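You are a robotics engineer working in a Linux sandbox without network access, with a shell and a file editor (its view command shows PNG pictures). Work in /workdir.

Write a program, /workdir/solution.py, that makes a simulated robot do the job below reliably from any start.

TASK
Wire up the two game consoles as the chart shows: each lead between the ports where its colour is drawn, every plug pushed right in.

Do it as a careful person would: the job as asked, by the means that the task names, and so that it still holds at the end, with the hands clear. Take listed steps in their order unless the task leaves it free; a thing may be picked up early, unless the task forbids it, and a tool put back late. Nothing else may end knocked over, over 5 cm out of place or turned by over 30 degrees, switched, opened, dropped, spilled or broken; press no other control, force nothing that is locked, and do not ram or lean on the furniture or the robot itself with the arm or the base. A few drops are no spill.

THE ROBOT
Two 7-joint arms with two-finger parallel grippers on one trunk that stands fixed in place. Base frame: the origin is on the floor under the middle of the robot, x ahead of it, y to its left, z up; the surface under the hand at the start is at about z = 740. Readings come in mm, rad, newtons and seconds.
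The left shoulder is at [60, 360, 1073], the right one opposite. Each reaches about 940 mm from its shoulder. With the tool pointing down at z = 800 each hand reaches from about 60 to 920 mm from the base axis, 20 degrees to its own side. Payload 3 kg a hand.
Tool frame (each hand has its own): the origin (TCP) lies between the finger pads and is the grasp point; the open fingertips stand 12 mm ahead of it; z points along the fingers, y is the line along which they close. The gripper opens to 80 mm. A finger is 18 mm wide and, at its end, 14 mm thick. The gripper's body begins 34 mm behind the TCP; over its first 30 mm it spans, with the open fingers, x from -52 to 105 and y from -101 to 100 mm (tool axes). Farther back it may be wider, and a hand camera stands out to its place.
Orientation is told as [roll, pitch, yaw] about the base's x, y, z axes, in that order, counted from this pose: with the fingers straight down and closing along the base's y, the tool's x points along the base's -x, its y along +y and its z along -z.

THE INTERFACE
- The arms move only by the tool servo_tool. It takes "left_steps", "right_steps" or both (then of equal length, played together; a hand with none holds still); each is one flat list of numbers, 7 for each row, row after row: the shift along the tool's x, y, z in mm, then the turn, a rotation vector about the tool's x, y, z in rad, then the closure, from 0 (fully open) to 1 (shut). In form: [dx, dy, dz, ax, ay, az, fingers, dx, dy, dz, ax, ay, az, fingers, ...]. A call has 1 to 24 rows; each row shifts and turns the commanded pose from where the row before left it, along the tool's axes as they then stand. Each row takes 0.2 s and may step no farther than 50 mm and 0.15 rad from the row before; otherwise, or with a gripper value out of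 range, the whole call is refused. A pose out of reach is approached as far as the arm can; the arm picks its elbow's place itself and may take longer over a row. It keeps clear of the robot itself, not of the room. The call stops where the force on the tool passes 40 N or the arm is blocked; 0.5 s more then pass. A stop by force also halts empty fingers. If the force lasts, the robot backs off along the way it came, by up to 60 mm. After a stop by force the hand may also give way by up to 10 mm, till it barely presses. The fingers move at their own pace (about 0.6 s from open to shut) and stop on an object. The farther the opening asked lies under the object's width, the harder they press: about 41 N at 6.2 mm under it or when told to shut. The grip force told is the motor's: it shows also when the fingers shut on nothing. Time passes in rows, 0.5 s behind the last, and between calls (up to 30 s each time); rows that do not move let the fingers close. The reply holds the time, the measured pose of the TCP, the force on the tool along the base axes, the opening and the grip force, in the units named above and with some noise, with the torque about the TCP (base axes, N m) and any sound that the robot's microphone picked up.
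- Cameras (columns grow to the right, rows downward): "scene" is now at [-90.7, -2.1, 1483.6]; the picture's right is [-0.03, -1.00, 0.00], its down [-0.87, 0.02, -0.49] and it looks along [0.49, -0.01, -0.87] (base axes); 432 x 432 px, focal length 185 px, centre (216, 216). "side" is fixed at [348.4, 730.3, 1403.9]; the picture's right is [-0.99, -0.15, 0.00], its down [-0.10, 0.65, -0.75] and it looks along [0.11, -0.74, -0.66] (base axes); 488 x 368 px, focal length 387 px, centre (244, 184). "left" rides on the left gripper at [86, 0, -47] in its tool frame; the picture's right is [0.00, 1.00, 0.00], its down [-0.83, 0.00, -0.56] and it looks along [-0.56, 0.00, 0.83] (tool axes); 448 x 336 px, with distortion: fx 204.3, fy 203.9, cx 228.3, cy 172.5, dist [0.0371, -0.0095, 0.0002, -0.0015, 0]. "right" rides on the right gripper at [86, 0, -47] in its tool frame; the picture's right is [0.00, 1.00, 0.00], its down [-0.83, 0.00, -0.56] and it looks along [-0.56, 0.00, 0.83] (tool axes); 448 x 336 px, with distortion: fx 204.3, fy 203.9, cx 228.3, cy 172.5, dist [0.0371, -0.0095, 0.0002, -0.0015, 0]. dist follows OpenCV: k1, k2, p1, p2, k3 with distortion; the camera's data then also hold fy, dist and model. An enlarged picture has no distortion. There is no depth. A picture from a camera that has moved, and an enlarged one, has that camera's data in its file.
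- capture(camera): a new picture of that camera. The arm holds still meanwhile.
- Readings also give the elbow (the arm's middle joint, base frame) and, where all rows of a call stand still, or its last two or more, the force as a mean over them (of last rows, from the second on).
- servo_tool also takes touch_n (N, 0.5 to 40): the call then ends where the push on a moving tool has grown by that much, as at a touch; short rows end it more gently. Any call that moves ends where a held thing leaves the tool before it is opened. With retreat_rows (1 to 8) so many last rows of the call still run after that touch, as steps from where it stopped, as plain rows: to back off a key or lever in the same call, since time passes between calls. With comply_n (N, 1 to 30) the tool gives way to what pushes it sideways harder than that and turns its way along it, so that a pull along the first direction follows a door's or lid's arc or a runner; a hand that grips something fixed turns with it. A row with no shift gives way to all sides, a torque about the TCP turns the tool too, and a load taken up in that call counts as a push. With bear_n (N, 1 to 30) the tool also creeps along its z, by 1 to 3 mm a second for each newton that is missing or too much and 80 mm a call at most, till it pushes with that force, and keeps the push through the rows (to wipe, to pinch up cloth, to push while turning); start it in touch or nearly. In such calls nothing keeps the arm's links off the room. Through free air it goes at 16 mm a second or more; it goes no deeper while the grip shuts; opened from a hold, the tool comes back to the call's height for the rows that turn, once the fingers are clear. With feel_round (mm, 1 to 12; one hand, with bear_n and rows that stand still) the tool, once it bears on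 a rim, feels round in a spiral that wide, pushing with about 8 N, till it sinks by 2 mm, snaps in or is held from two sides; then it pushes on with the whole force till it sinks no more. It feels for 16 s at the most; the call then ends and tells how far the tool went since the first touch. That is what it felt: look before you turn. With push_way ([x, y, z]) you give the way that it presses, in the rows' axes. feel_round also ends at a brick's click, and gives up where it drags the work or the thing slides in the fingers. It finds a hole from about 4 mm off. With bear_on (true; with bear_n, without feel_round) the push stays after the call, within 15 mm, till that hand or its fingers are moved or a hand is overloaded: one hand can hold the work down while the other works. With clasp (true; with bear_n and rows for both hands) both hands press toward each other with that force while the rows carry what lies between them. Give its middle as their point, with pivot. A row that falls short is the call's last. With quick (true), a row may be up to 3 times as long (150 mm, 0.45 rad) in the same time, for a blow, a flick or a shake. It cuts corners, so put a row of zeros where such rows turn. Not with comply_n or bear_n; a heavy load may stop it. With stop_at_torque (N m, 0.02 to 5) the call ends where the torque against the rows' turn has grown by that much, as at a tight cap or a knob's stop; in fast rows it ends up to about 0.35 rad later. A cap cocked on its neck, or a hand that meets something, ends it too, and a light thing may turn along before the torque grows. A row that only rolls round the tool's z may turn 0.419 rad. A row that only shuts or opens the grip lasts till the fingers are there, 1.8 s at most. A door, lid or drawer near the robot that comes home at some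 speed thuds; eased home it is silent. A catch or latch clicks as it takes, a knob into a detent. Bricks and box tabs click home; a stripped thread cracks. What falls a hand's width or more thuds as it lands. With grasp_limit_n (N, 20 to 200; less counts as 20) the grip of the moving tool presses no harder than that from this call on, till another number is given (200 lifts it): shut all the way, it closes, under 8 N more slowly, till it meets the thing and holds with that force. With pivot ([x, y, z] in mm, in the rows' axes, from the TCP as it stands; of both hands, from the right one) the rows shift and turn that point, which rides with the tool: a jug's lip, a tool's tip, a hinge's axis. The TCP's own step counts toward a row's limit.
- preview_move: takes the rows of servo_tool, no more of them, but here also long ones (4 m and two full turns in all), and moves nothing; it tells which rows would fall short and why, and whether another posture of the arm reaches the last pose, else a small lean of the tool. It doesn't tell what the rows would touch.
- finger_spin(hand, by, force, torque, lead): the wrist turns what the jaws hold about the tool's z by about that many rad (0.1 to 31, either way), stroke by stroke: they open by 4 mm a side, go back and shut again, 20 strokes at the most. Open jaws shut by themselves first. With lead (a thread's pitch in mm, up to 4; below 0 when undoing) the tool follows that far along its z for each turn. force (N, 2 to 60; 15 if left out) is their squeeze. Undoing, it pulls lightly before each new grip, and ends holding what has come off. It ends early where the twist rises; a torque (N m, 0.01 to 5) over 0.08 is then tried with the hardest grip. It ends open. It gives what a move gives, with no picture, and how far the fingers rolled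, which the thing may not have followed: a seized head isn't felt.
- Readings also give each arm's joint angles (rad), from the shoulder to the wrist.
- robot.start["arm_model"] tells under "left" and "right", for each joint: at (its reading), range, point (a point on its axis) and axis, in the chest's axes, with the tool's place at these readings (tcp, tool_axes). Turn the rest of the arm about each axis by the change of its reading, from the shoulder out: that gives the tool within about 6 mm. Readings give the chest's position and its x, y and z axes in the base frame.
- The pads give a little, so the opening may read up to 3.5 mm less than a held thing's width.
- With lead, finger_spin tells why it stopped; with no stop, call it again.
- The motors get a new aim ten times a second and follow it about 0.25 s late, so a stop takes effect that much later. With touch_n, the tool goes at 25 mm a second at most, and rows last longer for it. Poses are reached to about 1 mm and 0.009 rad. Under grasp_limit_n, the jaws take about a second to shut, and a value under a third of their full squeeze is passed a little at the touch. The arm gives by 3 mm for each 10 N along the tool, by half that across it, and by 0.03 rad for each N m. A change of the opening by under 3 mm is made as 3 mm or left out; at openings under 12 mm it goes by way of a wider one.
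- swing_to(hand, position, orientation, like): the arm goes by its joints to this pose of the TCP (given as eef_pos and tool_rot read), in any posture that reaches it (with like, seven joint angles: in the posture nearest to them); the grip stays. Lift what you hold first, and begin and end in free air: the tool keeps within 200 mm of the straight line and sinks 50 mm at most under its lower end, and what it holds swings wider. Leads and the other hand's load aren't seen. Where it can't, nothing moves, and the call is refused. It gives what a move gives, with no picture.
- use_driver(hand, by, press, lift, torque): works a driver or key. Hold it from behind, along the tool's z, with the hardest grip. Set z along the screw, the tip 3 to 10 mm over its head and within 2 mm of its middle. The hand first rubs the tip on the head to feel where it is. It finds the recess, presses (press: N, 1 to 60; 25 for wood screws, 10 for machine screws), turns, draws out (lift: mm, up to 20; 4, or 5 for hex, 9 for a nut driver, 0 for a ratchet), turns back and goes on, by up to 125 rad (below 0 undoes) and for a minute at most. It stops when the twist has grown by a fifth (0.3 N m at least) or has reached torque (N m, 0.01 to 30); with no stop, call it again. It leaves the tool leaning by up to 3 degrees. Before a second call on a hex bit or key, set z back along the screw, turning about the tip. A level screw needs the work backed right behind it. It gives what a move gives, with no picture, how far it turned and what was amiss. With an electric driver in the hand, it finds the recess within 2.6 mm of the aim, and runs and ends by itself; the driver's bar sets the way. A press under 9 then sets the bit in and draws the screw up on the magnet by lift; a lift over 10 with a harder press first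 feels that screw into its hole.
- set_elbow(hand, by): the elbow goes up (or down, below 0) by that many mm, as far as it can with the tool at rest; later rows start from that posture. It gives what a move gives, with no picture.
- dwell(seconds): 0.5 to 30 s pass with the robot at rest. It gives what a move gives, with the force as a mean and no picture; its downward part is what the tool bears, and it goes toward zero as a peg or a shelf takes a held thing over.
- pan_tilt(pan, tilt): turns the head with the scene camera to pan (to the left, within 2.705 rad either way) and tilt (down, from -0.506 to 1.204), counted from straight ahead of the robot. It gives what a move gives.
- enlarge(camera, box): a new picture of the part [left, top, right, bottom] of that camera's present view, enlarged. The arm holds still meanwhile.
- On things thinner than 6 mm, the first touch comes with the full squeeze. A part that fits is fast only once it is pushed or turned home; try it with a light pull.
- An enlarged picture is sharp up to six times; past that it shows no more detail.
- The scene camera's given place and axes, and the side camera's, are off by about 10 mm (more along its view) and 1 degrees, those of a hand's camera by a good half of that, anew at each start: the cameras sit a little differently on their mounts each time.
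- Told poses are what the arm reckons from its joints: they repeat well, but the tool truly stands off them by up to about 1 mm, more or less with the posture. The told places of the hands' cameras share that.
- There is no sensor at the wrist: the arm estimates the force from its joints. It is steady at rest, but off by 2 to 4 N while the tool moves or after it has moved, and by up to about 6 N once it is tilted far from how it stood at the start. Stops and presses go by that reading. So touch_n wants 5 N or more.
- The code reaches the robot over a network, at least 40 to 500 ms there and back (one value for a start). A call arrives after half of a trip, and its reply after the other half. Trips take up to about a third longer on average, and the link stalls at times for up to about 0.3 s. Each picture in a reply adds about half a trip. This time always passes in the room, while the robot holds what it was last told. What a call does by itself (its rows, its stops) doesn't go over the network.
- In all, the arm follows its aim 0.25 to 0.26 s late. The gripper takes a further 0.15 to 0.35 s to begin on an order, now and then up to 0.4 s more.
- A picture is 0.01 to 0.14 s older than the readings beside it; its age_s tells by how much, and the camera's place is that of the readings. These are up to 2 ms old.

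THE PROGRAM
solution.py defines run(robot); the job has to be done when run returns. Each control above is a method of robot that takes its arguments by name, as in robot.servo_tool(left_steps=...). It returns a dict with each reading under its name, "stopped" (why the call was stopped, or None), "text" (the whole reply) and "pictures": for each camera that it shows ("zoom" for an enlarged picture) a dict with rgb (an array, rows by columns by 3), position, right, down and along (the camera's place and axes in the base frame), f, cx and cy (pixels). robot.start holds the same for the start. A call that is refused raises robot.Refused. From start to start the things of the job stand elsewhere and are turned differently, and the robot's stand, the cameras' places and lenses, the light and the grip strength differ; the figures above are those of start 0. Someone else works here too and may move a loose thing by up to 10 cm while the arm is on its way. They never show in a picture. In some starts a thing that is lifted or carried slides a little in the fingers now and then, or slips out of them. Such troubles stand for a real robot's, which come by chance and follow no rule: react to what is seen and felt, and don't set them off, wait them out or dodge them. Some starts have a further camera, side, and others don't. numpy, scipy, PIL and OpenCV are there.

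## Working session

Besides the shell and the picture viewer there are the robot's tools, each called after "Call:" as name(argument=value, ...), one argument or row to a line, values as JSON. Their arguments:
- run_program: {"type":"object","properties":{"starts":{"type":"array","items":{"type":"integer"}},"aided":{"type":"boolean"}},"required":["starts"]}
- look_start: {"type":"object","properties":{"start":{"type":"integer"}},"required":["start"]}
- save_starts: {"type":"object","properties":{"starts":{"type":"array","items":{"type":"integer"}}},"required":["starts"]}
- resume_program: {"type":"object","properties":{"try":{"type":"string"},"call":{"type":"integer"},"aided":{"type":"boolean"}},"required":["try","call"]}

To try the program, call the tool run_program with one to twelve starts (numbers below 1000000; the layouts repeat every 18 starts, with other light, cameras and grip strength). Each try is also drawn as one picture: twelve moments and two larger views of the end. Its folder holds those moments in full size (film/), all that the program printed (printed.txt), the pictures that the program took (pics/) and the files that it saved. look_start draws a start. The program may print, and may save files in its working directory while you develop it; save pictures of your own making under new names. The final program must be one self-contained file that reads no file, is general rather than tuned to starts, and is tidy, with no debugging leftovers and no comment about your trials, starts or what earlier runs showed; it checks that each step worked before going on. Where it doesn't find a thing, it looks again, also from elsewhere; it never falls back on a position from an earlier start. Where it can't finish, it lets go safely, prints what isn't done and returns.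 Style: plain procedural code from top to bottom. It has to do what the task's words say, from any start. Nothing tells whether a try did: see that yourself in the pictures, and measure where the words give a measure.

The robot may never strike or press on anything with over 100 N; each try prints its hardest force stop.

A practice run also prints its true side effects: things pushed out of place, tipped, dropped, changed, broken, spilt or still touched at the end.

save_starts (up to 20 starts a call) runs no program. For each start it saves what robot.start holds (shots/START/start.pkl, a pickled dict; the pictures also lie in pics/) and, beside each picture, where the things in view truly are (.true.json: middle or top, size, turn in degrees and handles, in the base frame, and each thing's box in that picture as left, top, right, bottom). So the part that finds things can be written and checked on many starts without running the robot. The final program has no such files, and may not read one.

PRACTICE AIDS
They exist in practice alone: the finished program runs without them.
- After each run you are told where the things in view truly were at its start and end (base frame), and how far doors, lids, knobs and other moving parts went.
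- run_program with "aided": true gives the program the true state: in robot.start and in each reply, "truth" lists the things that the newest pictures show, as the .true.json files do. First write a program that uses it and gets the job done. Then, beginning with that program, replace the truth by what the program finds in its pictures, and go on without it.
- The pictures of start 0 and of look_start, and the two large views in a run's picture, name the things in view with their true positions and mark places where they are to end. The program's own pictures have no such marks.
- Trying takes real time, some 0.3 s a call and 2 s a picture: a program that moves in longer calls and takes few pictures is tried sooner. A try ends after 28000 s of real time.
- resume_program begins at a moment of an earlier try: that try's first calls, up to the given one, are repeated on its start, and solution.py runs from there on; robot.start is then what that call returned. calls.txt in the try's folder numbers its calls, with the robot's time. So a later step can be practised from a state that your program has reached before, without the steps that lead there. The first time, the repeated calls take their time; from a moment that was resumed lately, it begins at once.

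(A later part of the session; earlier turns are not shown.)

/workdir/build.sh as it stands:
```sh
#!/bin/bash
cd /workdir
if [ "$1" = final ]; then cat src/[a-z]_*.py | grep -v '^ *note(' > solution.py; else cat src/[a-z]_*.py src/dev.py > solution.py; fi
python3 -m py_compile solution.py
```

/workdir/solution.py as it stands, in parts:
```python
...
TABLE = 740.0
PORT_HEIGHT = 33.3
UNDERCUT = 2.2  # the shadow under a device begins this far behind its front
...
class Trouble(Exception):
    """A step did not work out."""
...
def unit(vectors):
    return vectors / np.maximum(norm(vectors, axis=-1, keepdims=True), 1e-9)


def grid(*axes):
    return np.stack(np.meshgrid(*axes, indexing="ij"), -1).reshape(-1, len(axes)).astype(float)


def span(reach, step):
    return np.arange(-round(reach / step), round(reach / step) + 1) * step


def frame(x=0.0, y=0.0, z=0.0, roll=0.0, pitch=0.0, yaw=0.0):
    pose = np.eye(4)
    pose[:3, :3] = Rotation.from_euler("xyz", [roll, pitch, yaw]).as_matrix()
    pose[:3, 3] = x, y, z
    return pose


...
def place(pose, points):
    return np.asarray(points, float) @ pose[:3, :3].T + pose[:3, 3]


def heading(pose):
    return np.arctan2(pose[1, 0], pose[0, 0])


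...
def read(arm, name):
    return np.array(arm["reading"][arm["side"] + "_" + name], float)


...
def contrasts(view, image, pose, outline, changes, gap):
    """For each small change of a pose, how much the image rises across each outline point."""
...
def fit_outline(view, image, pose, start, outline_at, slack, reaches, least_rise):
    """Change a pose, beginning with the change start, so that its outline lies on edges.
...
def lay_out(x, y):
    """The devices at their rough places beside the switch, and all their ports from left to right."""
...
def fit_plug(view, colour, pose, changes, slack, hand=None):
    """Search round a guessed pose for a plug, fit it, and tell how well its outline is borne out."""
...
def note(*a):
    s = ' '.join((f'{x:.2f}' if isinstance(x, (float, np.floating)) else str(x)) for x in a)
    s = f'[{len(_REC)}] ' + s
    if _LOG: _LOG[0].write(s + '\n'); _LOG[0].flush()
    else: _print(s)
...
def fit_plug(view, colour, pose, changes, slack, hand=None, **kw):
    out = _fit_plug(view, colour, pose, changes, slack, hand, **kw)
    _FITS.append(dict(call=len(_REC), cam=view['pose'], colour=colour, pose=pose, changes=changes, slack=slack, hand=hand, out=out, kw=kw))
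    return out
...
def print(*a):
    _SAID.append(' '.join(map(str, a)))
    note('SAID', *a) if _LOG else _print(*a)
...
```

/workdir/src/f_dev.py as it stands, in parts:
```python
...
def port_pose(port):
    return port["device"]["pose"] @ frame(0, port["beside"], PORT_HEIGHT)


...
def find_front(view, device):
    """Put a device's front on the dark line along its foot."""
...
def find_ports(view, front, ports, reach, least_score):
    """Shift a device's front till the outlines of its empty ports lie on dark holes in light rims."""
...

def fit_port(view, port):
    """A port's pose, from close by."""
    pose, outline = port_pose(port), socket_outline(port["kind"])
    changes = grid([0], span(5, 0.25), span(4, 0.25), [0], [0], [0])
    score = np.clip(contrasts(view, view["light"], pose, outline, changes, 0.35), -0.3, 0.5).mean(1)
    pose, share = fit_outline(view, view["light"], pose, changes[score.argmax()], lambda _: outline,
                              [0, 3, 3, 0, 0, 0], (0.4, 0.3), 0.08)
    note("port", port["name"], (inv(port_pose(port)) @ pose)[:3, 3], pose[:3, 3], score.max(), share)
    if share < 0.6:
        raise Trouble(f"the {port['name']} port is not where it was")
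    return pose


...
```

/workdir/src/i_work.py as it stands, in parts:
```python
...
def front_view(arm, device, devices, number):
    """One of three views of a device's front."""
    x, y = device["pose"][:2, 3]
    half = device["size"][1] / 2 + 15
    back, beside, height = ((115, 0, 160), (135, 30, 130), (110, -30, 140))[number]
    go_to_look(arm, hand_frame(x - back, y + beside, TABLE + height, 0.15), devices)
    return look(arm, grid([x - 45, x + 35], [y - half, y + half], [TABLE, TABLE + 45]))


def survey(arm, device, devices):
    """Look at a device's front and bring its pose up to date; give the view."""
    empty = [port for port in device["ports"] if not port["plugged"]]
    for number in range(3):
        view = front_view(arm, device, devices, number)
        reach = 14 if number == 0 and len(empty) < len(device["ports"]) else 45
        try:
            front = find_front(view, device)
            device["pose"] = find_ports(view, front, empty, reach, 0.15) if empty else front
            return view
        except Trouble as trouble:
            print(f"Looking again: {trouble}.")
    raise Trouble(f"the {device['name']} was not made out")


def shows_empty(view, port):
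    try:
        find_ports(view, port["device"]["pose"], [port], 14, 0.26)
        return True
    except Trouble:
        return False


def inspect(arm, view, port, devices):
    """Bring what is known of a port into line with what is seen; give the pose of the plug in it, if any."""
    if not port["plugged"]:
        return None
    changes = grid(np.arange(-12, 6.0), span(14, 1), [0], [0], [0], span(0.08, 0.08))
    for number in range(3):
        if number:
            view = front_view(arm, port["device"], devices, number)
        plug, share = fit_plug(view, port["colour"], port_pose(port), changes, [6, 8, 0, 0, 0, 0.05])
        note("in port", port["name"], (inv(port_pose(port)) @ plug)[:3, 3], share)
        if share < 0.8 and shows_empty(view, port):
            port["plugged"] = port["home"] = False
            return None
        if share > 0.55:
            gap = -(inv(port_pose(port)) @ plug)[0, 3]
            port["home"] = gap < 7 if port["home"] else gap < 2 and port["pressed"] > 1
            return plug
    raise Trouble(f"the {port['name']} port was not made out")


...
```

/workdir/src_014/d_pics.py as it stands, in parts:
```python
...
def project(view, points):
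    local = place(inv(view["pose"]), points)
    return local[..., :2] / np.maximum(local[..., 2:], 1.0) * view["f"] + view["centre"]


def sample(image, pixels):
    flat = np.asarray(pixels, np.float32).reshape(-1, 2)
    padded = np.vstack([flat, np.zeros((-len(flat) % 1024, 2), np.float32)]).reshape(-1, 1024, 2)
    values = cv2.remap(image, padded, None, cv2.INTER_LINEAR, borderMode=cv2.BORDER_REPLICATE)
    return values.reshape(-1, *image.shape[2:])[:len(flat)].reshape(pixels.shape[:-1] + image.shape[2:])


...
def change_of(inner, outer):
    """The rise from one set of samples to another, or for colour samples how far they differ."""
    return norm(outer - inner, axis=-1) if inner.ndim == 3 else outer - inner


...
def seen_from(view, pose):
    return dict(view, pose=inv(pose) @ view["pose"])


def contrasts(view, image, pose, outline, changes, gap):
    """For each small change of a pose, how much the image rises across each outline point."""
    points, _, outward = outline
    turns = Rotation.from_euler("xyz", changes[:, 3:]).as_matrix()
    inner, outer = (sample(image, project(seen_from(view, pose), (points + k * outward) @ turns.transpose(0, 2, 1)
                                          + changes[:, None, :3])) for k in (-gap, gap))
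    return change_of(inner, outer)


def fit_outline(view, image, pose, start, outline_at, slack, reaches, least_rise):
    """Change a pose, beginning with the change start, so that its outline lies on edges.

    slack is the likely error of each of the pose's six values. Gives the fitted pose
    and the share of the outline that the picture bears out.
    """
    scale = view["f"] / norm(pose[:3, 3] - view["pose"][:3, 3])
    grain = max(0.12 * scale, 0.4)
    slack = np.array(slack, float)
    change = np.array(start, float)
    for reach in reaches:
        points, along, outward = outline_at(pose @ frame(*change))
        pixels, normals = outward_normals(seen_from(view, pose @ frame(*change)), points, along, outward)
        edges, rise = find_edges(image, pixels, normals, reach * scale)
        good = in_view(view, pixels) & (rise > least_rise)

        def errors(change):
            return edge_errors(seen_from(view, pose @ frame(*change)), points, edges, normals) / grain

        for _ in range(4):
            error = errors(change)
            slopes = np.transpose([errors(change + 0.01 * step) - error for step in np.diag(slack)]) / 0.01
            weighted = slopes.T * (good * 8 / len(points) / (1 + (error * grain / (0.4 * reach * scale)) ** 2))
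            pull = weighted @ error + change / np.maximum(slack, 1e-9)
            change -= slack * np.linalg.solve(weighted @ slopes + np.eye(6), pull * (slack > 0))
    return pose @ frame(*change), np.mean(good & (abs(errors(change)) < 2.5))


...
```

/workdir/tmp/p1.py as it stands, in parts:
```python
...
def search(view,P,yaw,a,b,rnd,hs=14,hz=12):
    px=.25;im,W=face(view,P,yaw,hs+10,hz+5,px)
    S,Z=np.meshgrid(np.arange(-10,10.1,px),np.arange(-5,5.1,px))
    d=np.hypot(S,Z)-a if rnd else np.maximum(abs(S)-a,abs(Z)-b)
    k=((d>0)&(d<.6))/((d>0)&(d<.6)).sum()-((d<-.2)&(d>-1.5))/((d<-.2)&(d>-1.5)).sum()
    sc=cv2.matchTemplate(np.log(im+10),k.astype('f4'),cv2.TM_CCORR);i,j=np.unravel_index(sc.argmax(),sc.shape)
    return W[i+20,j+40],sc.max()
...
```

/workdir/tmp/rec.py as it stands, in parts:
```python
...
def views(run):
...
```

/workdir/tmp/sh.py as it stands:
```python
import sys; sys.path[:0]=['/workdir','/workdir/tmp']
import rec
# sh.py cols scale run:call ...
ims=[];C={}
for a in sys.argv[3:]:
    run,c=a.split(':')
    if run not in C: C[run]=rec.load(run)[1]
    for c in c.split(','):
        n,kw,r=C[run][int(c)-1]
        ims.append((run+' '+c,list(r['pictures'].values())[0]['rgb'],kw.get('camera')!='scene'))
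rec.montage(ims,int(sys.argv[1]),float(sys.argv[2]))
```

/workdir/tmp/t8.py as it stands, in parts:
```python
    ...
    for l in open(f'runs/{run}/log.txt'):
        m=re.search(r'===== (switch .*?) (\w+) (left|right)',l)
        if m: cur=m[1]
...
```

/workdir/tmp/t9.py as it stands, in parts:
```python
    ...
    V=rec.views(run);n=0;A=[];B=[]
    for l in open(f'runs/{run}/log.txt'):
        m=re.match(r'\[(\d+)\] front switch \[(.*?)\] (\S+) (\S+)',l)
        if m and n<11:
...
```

View /workdir/tmp/m.png

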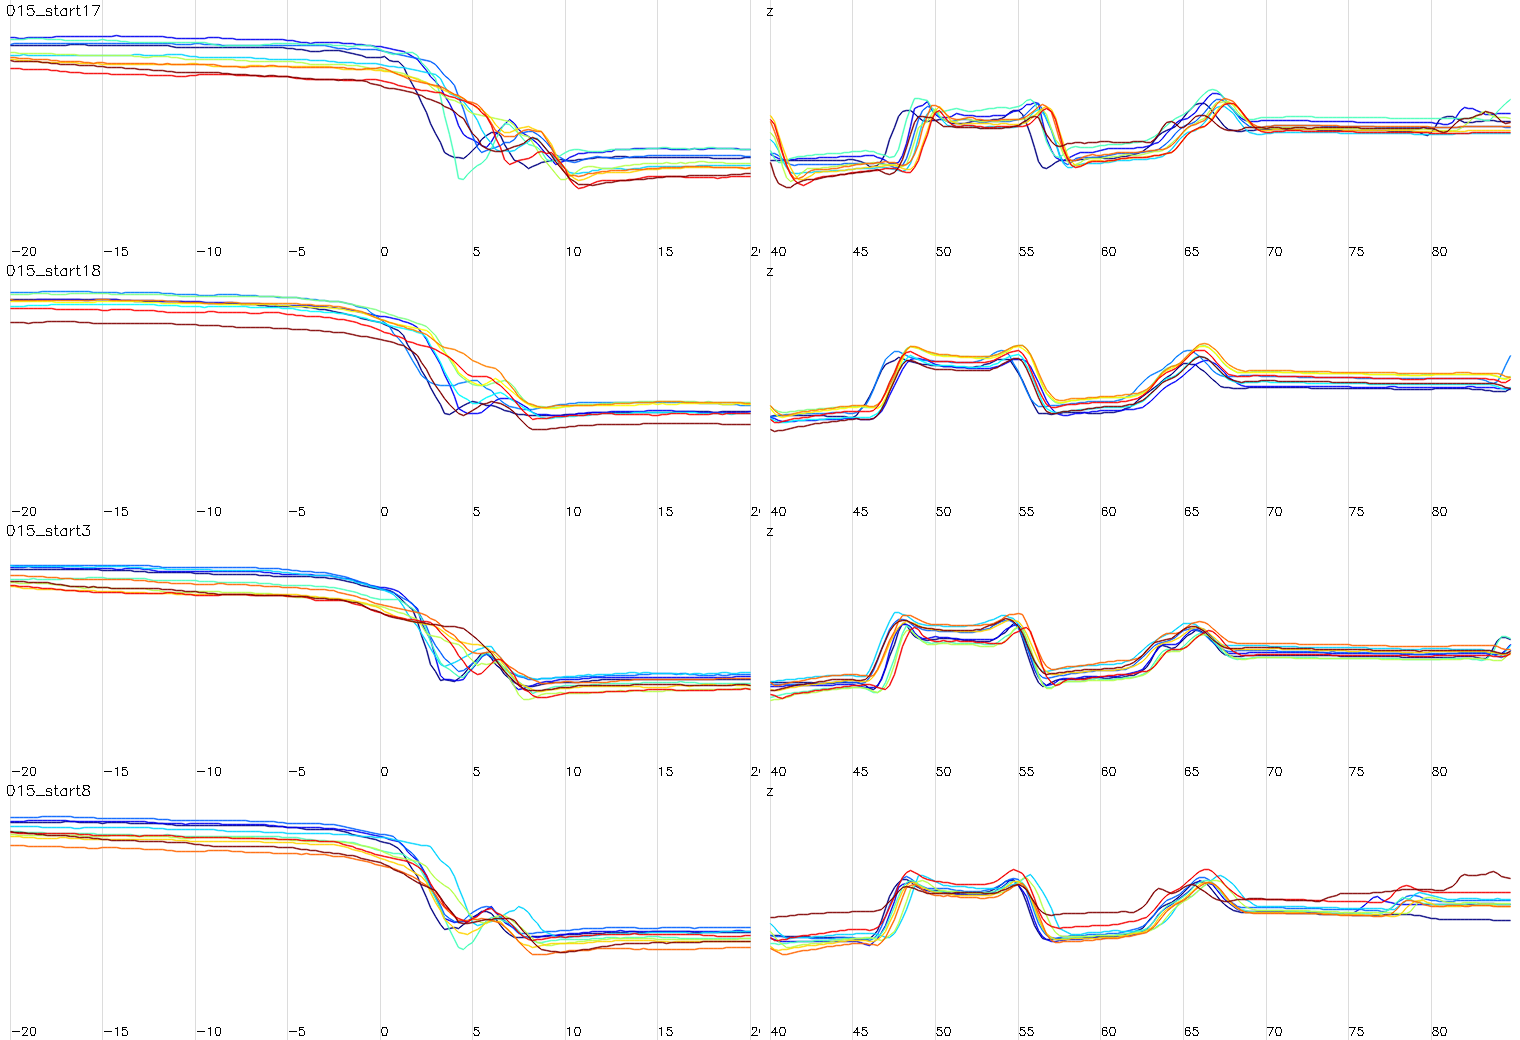

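```bash
cd /workdir; cat > tmp/t10.py <<'E'
import sys; sys.path[:0]=['/workdir','/workdir/tmp']
from solution import *
import solution as S,rec,re,pickle,os
S.note=lambda *a: None
def ff(view, device, image, gap, cap, reaches, least):
    changes = grid(span(45, 1), [0], [0], [0], [0], span(0.4, 0.01))
    plugs = [port["beside"] for port in device["ports"] if port["plugged"]]
    points = grid([0], np.linspace(-1, 1, 60) * (0.42 if plugs else 0.3) * device["size"][1], [0])
    eye = place(inv(device["pose"]), view["pose"][:3, 3])
    for beside in plugs:
        points = points[abs(points[:, 1] + (eye[1] - points[:, 1]) * PORT_HEIGHT / eye[2] - beside) > 13]
    outline = points, 0 * points + [0, 1, 0], 0 * points + [-1, 0, 0]
    score = np.clip(contrasts(view, image, device["pose"], outline, changes, gap), 0, cap).mean(1)
    pose, share = fit_outline(view, image, device["pose"], changes[score.argmax()], lambda _: outline,
                              [30, 0, 0, 0, 0, 0.3], reaches, least)
    return pose @ frame(-UNDERCUT), score.max(), share
for run in sys.argv[1:]:
    V=rec.views(run);devices,ports=lay_out(0,0);sw=devices[2];n=0;s=['%-3s'%run[9:]]*3
    for l in open(f'runs/{run}/log.txt'):
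        m=re.search(r'===== (switch .*?) (\w+) (left|right)',l)
        if m: cur=m[1]
        elif '=====' in l: cur=None
        if 'snap' in l and cur: next(p for p in ports if p['name']==cur)['plugged']=True
        m=re.match(r'\[(\d+)\] front switch \[(.*?)\] (\S+) (\S+)',l)
        if m and n<11:
            n+=1;x,y=map(float,m[2].split());sw['pose']=frame(x,y,TABLE);v=V[int(m[1])]
            if n==1: x0=x
            lin=v['rgb'].mean(2); lin=lin/np.percentile(lin,75)
            sm=cv2.GaussianBlur(lin,(0,0),1.5)
            for k,(im,gap,cap,re_,least) in enumerate([(v['light'],1.2,.5,(1.5,1),.1),(lin,1.5,.5,(1.5,1),.04),(sm,2,.6,(2,1.5),.03)]):
                p,sc,sh=ff(v,sw,im,gap,cap,re_,least)
                if n in(2,3,6,7,8,9,10,11): s[k]+=' | %4.1f %2.0f %.2f %.1f'%(p[0,3]-x0,100*heading(p),sc,sh)
    print('\n'.join(s))
E
python3 tmp/t10.py 015_start{2,3,6,10,13,17,18}
```

```text
2   | -1.2 -1 0.50 1.0 | -1.4  1 0.47 0.9 | -0.5 -0 0.45 1.0 |  0.6 -0 0.43 0.9 |  0.9 -1 0.43 1.0 |  0.4 -0 0.37 0.8 |  5.5 -0 0.32 0.9 |  0.7 -0 0.37 0.9
2   | -1.4 -0 0.49 1.0 | -1.7  1 0.44 0.9 | -0.7 -0 0.38 1.0 |  0.5 -1 0.36 0.9 |  0.7 -1 0.30 1.0 |  0.2 -1 0.29 0.8 |  1.5 -0 0.19 0.8 |  0.6 -1 0.23 0.9
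2   | -1.7 -0 0.39 1.0 | -2.1  0 0.33 0.9 | -1.1 -0 0.30 0.9 |  0.2 -0 0.28 0.9 |  0.4 -1 0.25 1.0 |  0.0 -1 0.24 0.7 |  1.6 -1 0.18 0.6 |  0.5 -0 0.20 0.8
3   | -0.2  0 0.50 1.0 | -0.1  0 0.42 0.9 |  0.3 -0 0.37 0.8 |  2.2 -3 0.40 0.8 |  4.5 -0 0.37 1.0 |  1.5 -0 0.29 0.6 |  5.1 -0 0.36 0.9 |  4.1 -1 0.41 1.0
3   | -0.3  0 0.46 1.0 | -0.1  0 0.39 0.9 |  0.1  0 0.30 0.8 |  2.1 -3 0.28 0.8 |  0.7 -5 0.18 0.9 |  1.4 -0 0.16 0.7 |  1.6  0 0.17 0.6 |  3.9 -0 0.18 1.0
3   | -0.6  0 0.32 1.0 | -0.3  0 0.28 0.8 | -0.1 -0 0.24 0.7 |  1.7 -3 0.22 0.8 |  0.5 -4 0.17 0.7 |  1.5  1 0.16 0.6 |  1.6  1 0.16 0.7 |  3.3 -0 0.15 0.8
6   |  0.7  1 0.50 1.0 |  1.2  0 0.47 0.9 |  1.2 -0 0.48 1.0 |  3.0 -0 0.37 0.8 |  2.2 -1 0.38 0.8 |  6.1 -0 0.35 1.0 |  6.1  0 0.35 1.0
6   |  0.5  0 0.42 1.0 |  1.0  0 0.38 0.9 |  1.1  0 0.42 1.0 |  2.9 -0 0.30 0.9 |  2.1 -1 0.28 0.9 |  2.2  1 0.19 0.7 |  1.6 -1 0.19 0.6
6   |  0.3  1 0.34 1.0 |  0.9 -0 0.31 0.9 |  0.7  0 0.33 1.0 |  2.8 -0 0.23 0.7 |  2.1 -1 0.24 0.8 |  2.2 -0 0.18 0.6 |  1.7 -1 0.18 0.7
10  |  1.8 -3 0.50 1.0 |  3.4 -4 0.50 1.0 |  4.7 -2 0.46 0.9 |  6.2 -3 0.40 1.0 |  5.7 -2 0.43 0.9 |  9.2 -2 0.36 1.0 |  9.7 -3 0.37 1.0
10  |  1.6 -3 0.49 1.0 |  3.2 -4 0.46 1.0 |  4.5 -2 0.42 0.9 |  6.1 -3 0.29 1.0 |  5.6 -2 0.35 0.9 |  4.5 -2 0.24 0.8 |  5.4 -3 0.21 0.9
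10  |  1.2 -3 0.38 1.0 |  2.8 -4 0.36 1.0 |  4.0 -2 0.32 0.9 |  5.8 -4 0.24 0.9 |  5.2 -2 0.27 0.9 |  5.2 -4 0.20 0.5 |  4.9 -3 0.18 0.8
13  | -0.1 -0 0.50 1.0 |  2.1 -1 0.43 0.9 |  5.0  4 0.44 0.9 |  9.0  5 0.38 1.0 |  9.4  5 0.36 1.0 |  4.8  4 0.43 1.0 |  5.4  3 0.38 0.8 |  5.4  4 0.39 0.9
13  | -0.1 -0 0.50 1.0 |  1.8 -0 0.40 0.9 |  4.9  4 0.40 0.9 |  5.5  2 0.29 0.7 |  4.1  5 0.31 0.9 |  4.7  4 0.34 1.0 |  5.3  3 0.28 0.8 |  5.3  4 0.28 0.9
13  | -0.4 -0 0.34 1.0 |  1.4 -0 0.30 0.9 |  4.4  4 0.30 0.9 |  5.3  1 0.23 0.8 |  3.7  4 0.23 0.7 |  4.4  3 0.25 0.9 |  4.9  3 0.20 0.8 |  5.1  4 0.21 0.8
17  | -1.0  1 0.50 1.0 |  0.3  0 0.44 0.9 |  0.2 -0 0.50 1.0 |  5.4  1 0.43 1.0 |  6.3 -0 0.45 1.0 |  6.2  0 0.42 1.0 |  2.8 -0 0.39 0.8 |  6.3 -0 0.44 1.0
17  | -1.1  1 0.49 1.0 |  0.0  0 0.39 0.9 |  0.1 -0 0.44 1.0 | -0.0  3 0.23 0.8 |  3.1 -4 0.21 0.7 |  1.1  2 0.20 0.8 |  2.6 -0 0.27 0.8 |  6.3 -0 0.18 1.0
17  | -1.4  1 0.38 1.0 | -0.2  0 0.31 0.9 | -0.2 -0 0.34 1.0 |  2.5 -2 0.21 0.7 |  3.5 -3 0.21 0.6 |  3.5 -2 0.18 0.6 |  2.5 -0 0.21 0.7 |  1.0  1 0.16 0.6
18  |  0.9 -0 0.50 1.0 |  2.1 -0 0.47 0.9 |  2.4 -0 0.40 0.8 |  3.8 -3 0.34 0.7 |  5.8 -0 0.40 1.0 |  5.6 -0 0.37 0.8 |  1.6 -0 0.36 0.7
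18  |  0.8 -0 0.43 1.0 |  1.8  0 0.41 0.9 |  2.3 -0 0.28 0.8 |  3.4 -3 0.23 0.7 |  5.5 -0 0.18 0.8 |  5.3 -0 0.18 0.6 |  1.5  0 0.25 0.8
18  |  0.4 -0 0.33 1.0 |  1.6 -0 0.30 0.9 |  1.8  0 0.24 0.8 |  3.1 -3 0.21 0.6 |  4.4 -1 0.18 0.5 |  3.4 -2 0.17 0.7 |  1.3  0 0.20 0.7
```

```bash
cd /workdir; grep -n "front " runs/015_start13/log.txt | awk '{print $1,$3}' | tr '\n' ' '; C=$(grep -E "front (speaker|monitor|grey|cream)" runs/015_start13/log.txt | sed -E 's/^\[([0-9]+)\].*/\1/' | (head -4; tail -4) | tr '\n' ','); echo $C; A=$(grep -E "front (speaker|monitor|grey|cream)" runs/015_start13/log.txt | sed -E 's/^\[([0-9]+)\].*/\1/' | head -4 | tr '\n' ','); B=$(grep -E "front (speaker|monitor|grey|cream)" runs/015_start13/log.txt | sed -E 's/^\[([0-9]+)\].*/\1/' | tail -4 | tr '\n' ','); python3 tmp/sh.py 4 1.0 015_start13:${A}${B%,}
```

```text
5:[27] speaker 7:[29] monitor 9:[31] switch 11:[34] cream 13:[36] grey 16:[38] grey 36:[69] grey 41:[71] cream 60:[101] cream 65:[103] cream 85:[134] cream 89:[136] switch 108:[167] switch 113:[170] switch 138:[204] switch 143:[207] monitor 156:[230] monitor 176:[259] monitor 180:[263] grey 199:[293] grey 203:[296] switch 220:[325] switch 222:[327] switch 227:[329] switch 250:[363] switch 254:[365] switch 261:[374] switch 263:[376] switch 265:[378] switch 269:[381] switch 271:[383] switch 273:[385] switch 277:[388] speaker 300:[422] speaker 303:[424] speaker 306:[426] monitor 309:[428] switch 311:[430] switch 313:[432] switch 316:[436] cream 321:[438] grey 327:[441] switch 329:[443] switch 331:[445] switch 335:[447] switch 337:[449] switch 339:[451] switch 343:[454] switch 345:[456] switch 347:[458] switch 351:[461] switch 353:[463] switch 355:[465] switch 358:[468] speaker 361:[470] monitor 364:[472] switch 366:[474] switch 368:[476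] switch 371:[479] cream 376:[481] grey 382:[484] switch 384:[486] switch 386:[488] switch 390:[490] switch 392:[492] switch 394:[494] switch 398:[497] switch 400:[499] switch 402:[501] switch 406:[504] switch 408:[506] switch 410:[508] switch 413:[511] speaker 416:[513] monitor 419:[515] switch 421:[517] switch 423:[519] switch 426:[522] cream 431:[524] grey 437:[527] switch 439:[529] switch 441:[531] switch 445:[533] switch 456:[544] switch 458:[546] switch 460:[548] switch 474:[561] switch 476:[563] switch 478:[565] switch 27,29,34,36,
```

View /workdir/tmp/m.png

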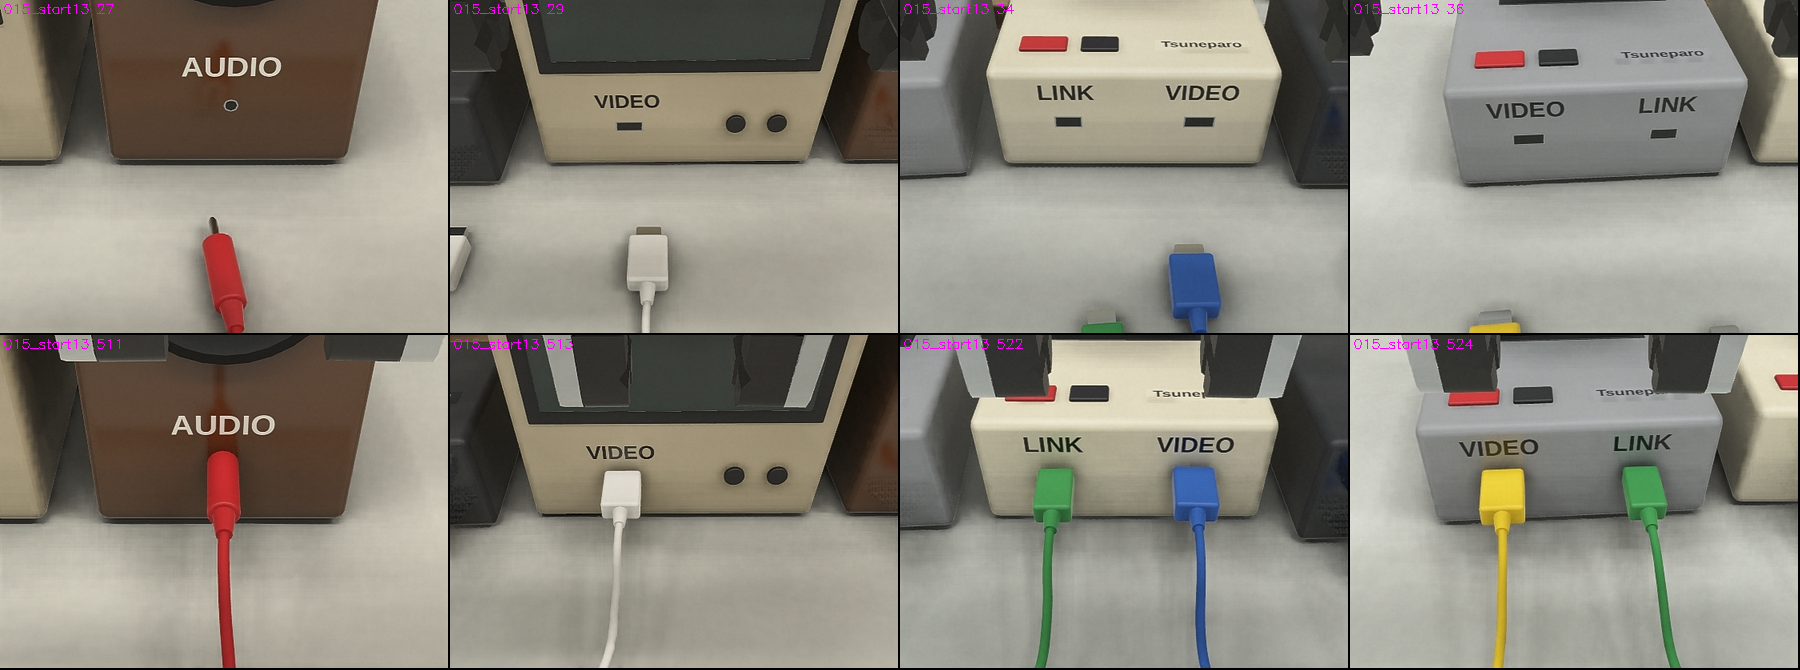

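```bash
cd /workdir; python3 - <<'E'
import re
p='src/d_pics.py';s=open(p).read()
old=s[s.index('def contrasts('):s.index('def fit_outline(')]
new='''def sample_moved(view, image, pose, points, changes):
    """For each small change of a pose, what an image shows at points that ride with it."""
    turns = Rotation.from_euler("xyz", changes[:, 3:]).as_matrix()
    return sample(image, project(seen_from(view, pose), points @ turns.transpose(0, 2, 1) + changes[:, None, :3]))


def contrasts(view, image, pose, outline, changes, gap):
    """For each small change of a pose, how much the image rises across each outline point."""
    points, _, outward = outline
    return change_of(*(sample_moved(view, image, pose, points + k * outward, changes) for k in (-gap, gap)))


'''
open(p,'w').write(s.replace(old,new))
p='src/f_dev.py';s=open(p).read()
s=s.replace('''def fit_port(view, port):''','''def lettering(view, front, device, changes):
    """For each small change of a device's front, the pattern seen where the names of its ports stand."""
    names = [sample_moved(view, view["light"], front, grid([0], port["beside"] + span(21, 1), np.arange(45, 60)), changes)
             for port in device["ports"]]
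    return unit(np.hstack([name - name.mean(1, keepdims=True) for name in names]))


def follow_lettering(view, front, device, reach):
    """Shift a device's front till its lettering is seen as it was before any plug hid a port."""
    for changes in (grid(np.arange(-9, 5, 1.5), span(reach, 1), [0], [0], [0], span(0.04, 0.02)),
                    grid(span(1.5, 0.25), span(1, 0.25), [0], [0], [0], span(0.015, 0.005))):
        likeness = lettering(view, front, device, changes) @ device["lettering"]
        front = front @ frame(*changes[(likeness - abs(changes[:, 5])).argmax()])
    note("lettering", device["name"], front[:2, 3], heading(front), likeness.max())
    if likeness.max() < 0.6:
        raise Trouble(f"the lettering of the {device['name']} was not found")
    return front


def fit_port(view, port):''')
open(p,'w').write(s)
p='src/i_work.py';s=open(p).read()
old=s[s.index('def survey('):s.index('def shows_empty(')]
new='''def survey(arm, device, devices):
    """Look at a device's front and bring its pose up to date; give the view."""
    for number in range(3):
        view = front_view(arm, device, devices, number)
        try:
            front = find_front(view, device)
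            if any(port["plugged"] for port in device["ports"]):
                device["pose"] = follow_lettering(view, front, device, 45 if number else 14)
            else:
                device["pose"] = find_ports(view, front, device["ports"], 45, 0.15)
                device["lettering"] = lettering(view, device["pose"], device, np.zeros((1, 6)))[0]
            return view
        except Trouble as trouble:
            print(f"Looking again: {trouble}.")
    raise Trouble(f"the {device['name']} was not made out")


'''
s=s.replace(old,new).replace('(110, -30, 140))[number]','(140, -30, 160))[number]')
open(p,'w').write(s)
E
./build.sh; cat > tmp/t11.py <<'E'
import sys; sys.path[:0]=['/workdir','/workdir/tmp']
from solution import *
import solution as S,rec,re,time
out=[]
S.note=lambda *a: out.append(a)
COL='yellow green green blue blue yellow red white white red'.split()
for run in sys.argv[1:]:
    V=rec.views(run);devices,ports=lay_out(0,0);s={d['name']:[] for d in devices};cur=None;G=[];seen=set();L=[]
    for p,c in zip(ports,COL): p['colour']=c
    for l in open(f'runs/{run}/log.txt'):
        m=re.search(r'===== (.*?) (\w+) (left|right)',l)
        if m: cur=m[1]
        if 'snap' in l and cur: next(p for p in ports if p['name']==cur)['plugged']=True
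        m=re.match(r'\[(\d+)\] front (.*?) \[(.*?)\] (\S+) (\S+)',l)
        if m:
            d=next(d for d in devices if d['name']==m[2]);v=V[int(m[1])]
            if len(s[m[2]])>11: continue
            if abs(v['tool'][2,3]-900)>5: continue
            if not s[m[2]]: d['pose']=frame(*map(float,m[3].split()),TABLE)
            try:
                front=find_front(v,d)
                if any(p['plugged'] for p in d['ports']):
                    d['pose']=follow_lettering(v,front,d,14);lk=out[-1][-1];L.append(lk)
                    for p in d['ports']:
                        if p['plugged']:
                            plug,share=fit_plug(v,p['colour'],port_pose(p),grid(np.arange(-12, 6.0), span(14, 1), [0], [0], [0], span(0.08, 0.08)),[6,8,0,0,0,.05])
                            G.append((*(inv(port_pose(p))@plug)[:2,3],share,ports.index(p),int(m[1])))
                else:
                    d['pose']=find_ports(v,front,d['ports'],45,.15);lk=0
                    d['lettering']=lettering(v,d['pose'],d,np.zeros((1,6)))[0]
                s[m[2]].append('%.1f %.1f %.0f%s'%(*d['pose'][:2,3],100*heading(d['pose']),' L%.2f'%lk if lk else ''))
            except Trouble as t: s[m[2]].append('X '+str(t))
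    print(run,'switch',' | '.join(s['switch'][1:]));G=np.array(G)
    print('   like min %.2f'%min(L),'gap',G[:,:3].min(0),G[:,:3].max(0),[ (k,x) for k in s for x in s[k] if x[0]=='X'], [g.tolist() for g in G.round(1) if abs(g[0])>2.5 or abs(g[1])>2.5 or g[2]<.6])
E
time python3 tmp/t11.py 015_start{2,3,5,6,7,8,9,10,13,17,18}
```

```text
015_start2 switch 624.7 -39.5 -1 | 624.0 -39.5 -1 L0.97 | 625.1 -38.8 -1 L0.93 | 626.4 -38.5 -1 L0.88 | 625.0 -39.5 -1 L0.92 | 626.2 -39.3 -1 L0.89 | 626.1 -38.8 -1 L0.91 | 625.9 -39.3 -1 L0.91 | 627.0 -38.9 -1 L0.90 | 626.0 -39.6 -1 L0.92 | 626.7 -39.1 -1 L0.91
   like min 0.88 gap [-1.33 -1.24  0.64] [1.41 0.61 1.  ] [] []
015_start3 switch 523.6 10.5 0 | 523.7 10.0 0 L0.96 | 523.3 10.0 -0 L0.92 | 523.2 9.7 0 L0.92 | 524.0 10.3 -0 L0.97 | 524.2 10.4 -0 L0.96 | 524.0 9.9 -0 L0.92 | 524.1 9.6 -0 L0.92 | 524.5 10.4 -0 L0.96 | 523.6 9.9 -1 L0.91 | 523.9 10.1 -0 L0.92
   like min 0.91 gap [-1.06 -1.01  0.77] [1.01 1.   1.  ] [] []
015_start5 switch 624.8 10.0 -0 | 625.1 9.5 -0 L0.98 | 623.8 9.7 -0 L0.89 | 624.3 9.7 0 L0.89 | 625.4 9.7 1 L0.96 | 625.6 9.5 1 L0.96 | 623.5 9.2 0 L0.87 | 624.3 9.7 0 L0.88 | 624.7 9.5 0 L0.96 | 624.5 9.5 0 L0.88 | 624.3 9.8 0 L0.88
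   like min 0.87 gap [-0.64 -0.19  0.63] [1.98 1.02 1.  ] [] []
015_start6 switch 724.6 -40.0 1 | 725.1 -40.0 1 L0.98 | 725.5 -39.2 0 L0.89 | 726.2 -39.0 1 L0.92 | 724.8 -39.5 1 L0.94 | 726.4 -38.9 1 L0.90 | 725.6 -39.7 0 L0.95 | 725.5 -39.1 0 L0.94 | 725.7 -39.1 1 L0.94
   like min 0.89 gap [-0.8  -0.23  0.82] [1.4  1.14 1.  ] [] []
015_start7 switch 624.0 10.0 0 | 624.2 9.7 0 L0.99 | 624.2 9.7 -0 L0.94 | 625.5 10.0 0 L0.93 | 625.1 10.0 1 L0.98 | 625.0 9.9 1 L0.98 | 625.0 10.0 0 L0.94 | 625.7 10.5 1 L0.93 | 624.2 9.9 1 L0.98
   like min 0.93 gap [-0.95 -0.38  0.54] [1.61 0.84 1.  ] [] [[0.8, -0.2, 0.5, 7.0, 298.0]]
015_start8 switch 674.3 -90.0 0 | 674.6 -90.0 -1 L0.98 | 674.5 -90.0 -1 L0.98 | 675.9 -90.3 -0 L0.95 | 674.9 -89.8 -0 L0.97 | 675.8 -89.8 -0 L0.96 | 674.9 -90.0 -0 L0.97 | 675.0 -90.0 0 L0.97 | 675.0 -89.9 -1 L0.97 | 674.8 -89.9 -0 L0.97 | 675.7 -88.9 0 L0.94
   like min 0.94 gap [-2.02  0.05  0.6 ] [1.48 1.04 1.  ] [] []
015_start9 switch 524.1 -39.5 -0 | 524.4 -39.7 -0 L0.98 | 523.2 -40.0 0 L0.97 | 523.8 -40.0 0 L0.97 | 524.1 -40.3 1 L0.98 | 525.1 -39.5 -0 L0.98 | 525.7 -39.7 0 L0.97 | 524.8 -39.5 -0 L0.97 | 524.2 -39.7 -0 L0.96
   like min 0.96 gap [-1.08 -1.09  0.62] [1.35 0.74 1.  ] [] []
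015_start10 switch 608.8 -37.9 -3 | 610.4 -37.4 -4 L0.98 | 608.4 -38.3 -5 L0.95 | 612.4 -40.1 -2 L0.95 | 611.5 -39.8 -2 L0.94 | 613.2 -39.8 -3 L0.95 | 612.4 -40.3 -2 L0.92 | 611.9 -40.1 -2 L0.92 | 612.4 -39.9 -3 L0.92
   like min 0.92 gap [-1.18 -0.42  0.88] [0.99 0.84 1.  ] [] []
015_start13 switch 505.1 -33.5 -0 | 507.3 -34.0 -1 L0.91 | 505.5 -33.3 1 L0.94 | 509.7 -35.8 4 L0.94 | 509.9 -36.1 4 L0.92 | 509.8 -35.7 4 L0.94 | 510.0 -35.9 4 L0.94 | 510.1 -35.4 4 L0.94 | 510.3 -36.4 5 L0.92 | 509.9 -35.7 5 L0.92 | 510.2 -36.6 3 L0.96
   like min 0.91 gap [-1.35 -0.6   0.81] [1.48 0.92 1.  ] [] []
015_start17 switch 572.4 10.5 1 | 573.8 10.7 1 L0.92 | 574.5 9.8 0 L0.92 | 574.8 9.8 0 L0.90 | 573.6 10.8 1 L0.94 | 574.3 10.5 1 L0.89 | 575.2 9.9 0 L0.88 | 574.9 9.6 0 L0.89 | 575.1 9.9 0 L0.88 | 575.0 9.7 0 L0.89 | 574.1 10.7 1 L0.92
   like min 0.88 gap [-0.97 -0.46  0.84] [1.27 1.2  1.  ] [] []
015_start18 switch 523.5 -39.5 -0 | 525.0 -40.0 -0 L0.97 | 523.7 -39.7 -1 L0.97 | 524.7 -40.3 -1 L0.97 | 525.0 -40.3 -0 L0.97 | 525.1 -39.7 -1 L0.96 | 525.2 -40.2 -0 L0.97 | 524.9 -40.2 -1 L0.96 | 524.7 -39.7 -0 L0.96
   like min 0.96 gap [-0.86 -0.67  0.73] [1.31 1.01 1.  ] [] []
real	1m36.777s
user	2m19.375s
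sys	0m1.705s
```

```bash
cd /workdir; python3 - <<'E'
p='src/i_work.py';s=open(p).read()
s=s.replace('[port], 14, 0.26)','[port], 3, 0.26)')
s=s.replace('grid(np.arange(-12, 6.0), span(14, 1), [0], [0], [0], span(0.08, 0.08))','grid(np.arange(-12, 4.0), span(4, 1), [0], [0], [0], span(0.08, 0.08))')
s=s.replace('changes, [6, 8, 0, 0, 0, 0.05])','changes, [6, 3, 0, 0, 0, 0.05])')
s=s.replace('''        if share > 0.55:
            gap''','''        if share > 0.5:
            gap''')
s=s.replace('gap < 7 if','gap < 4 if')
open(p,'w').write(s)
E
./build.sh
```

```text
(no output)
```

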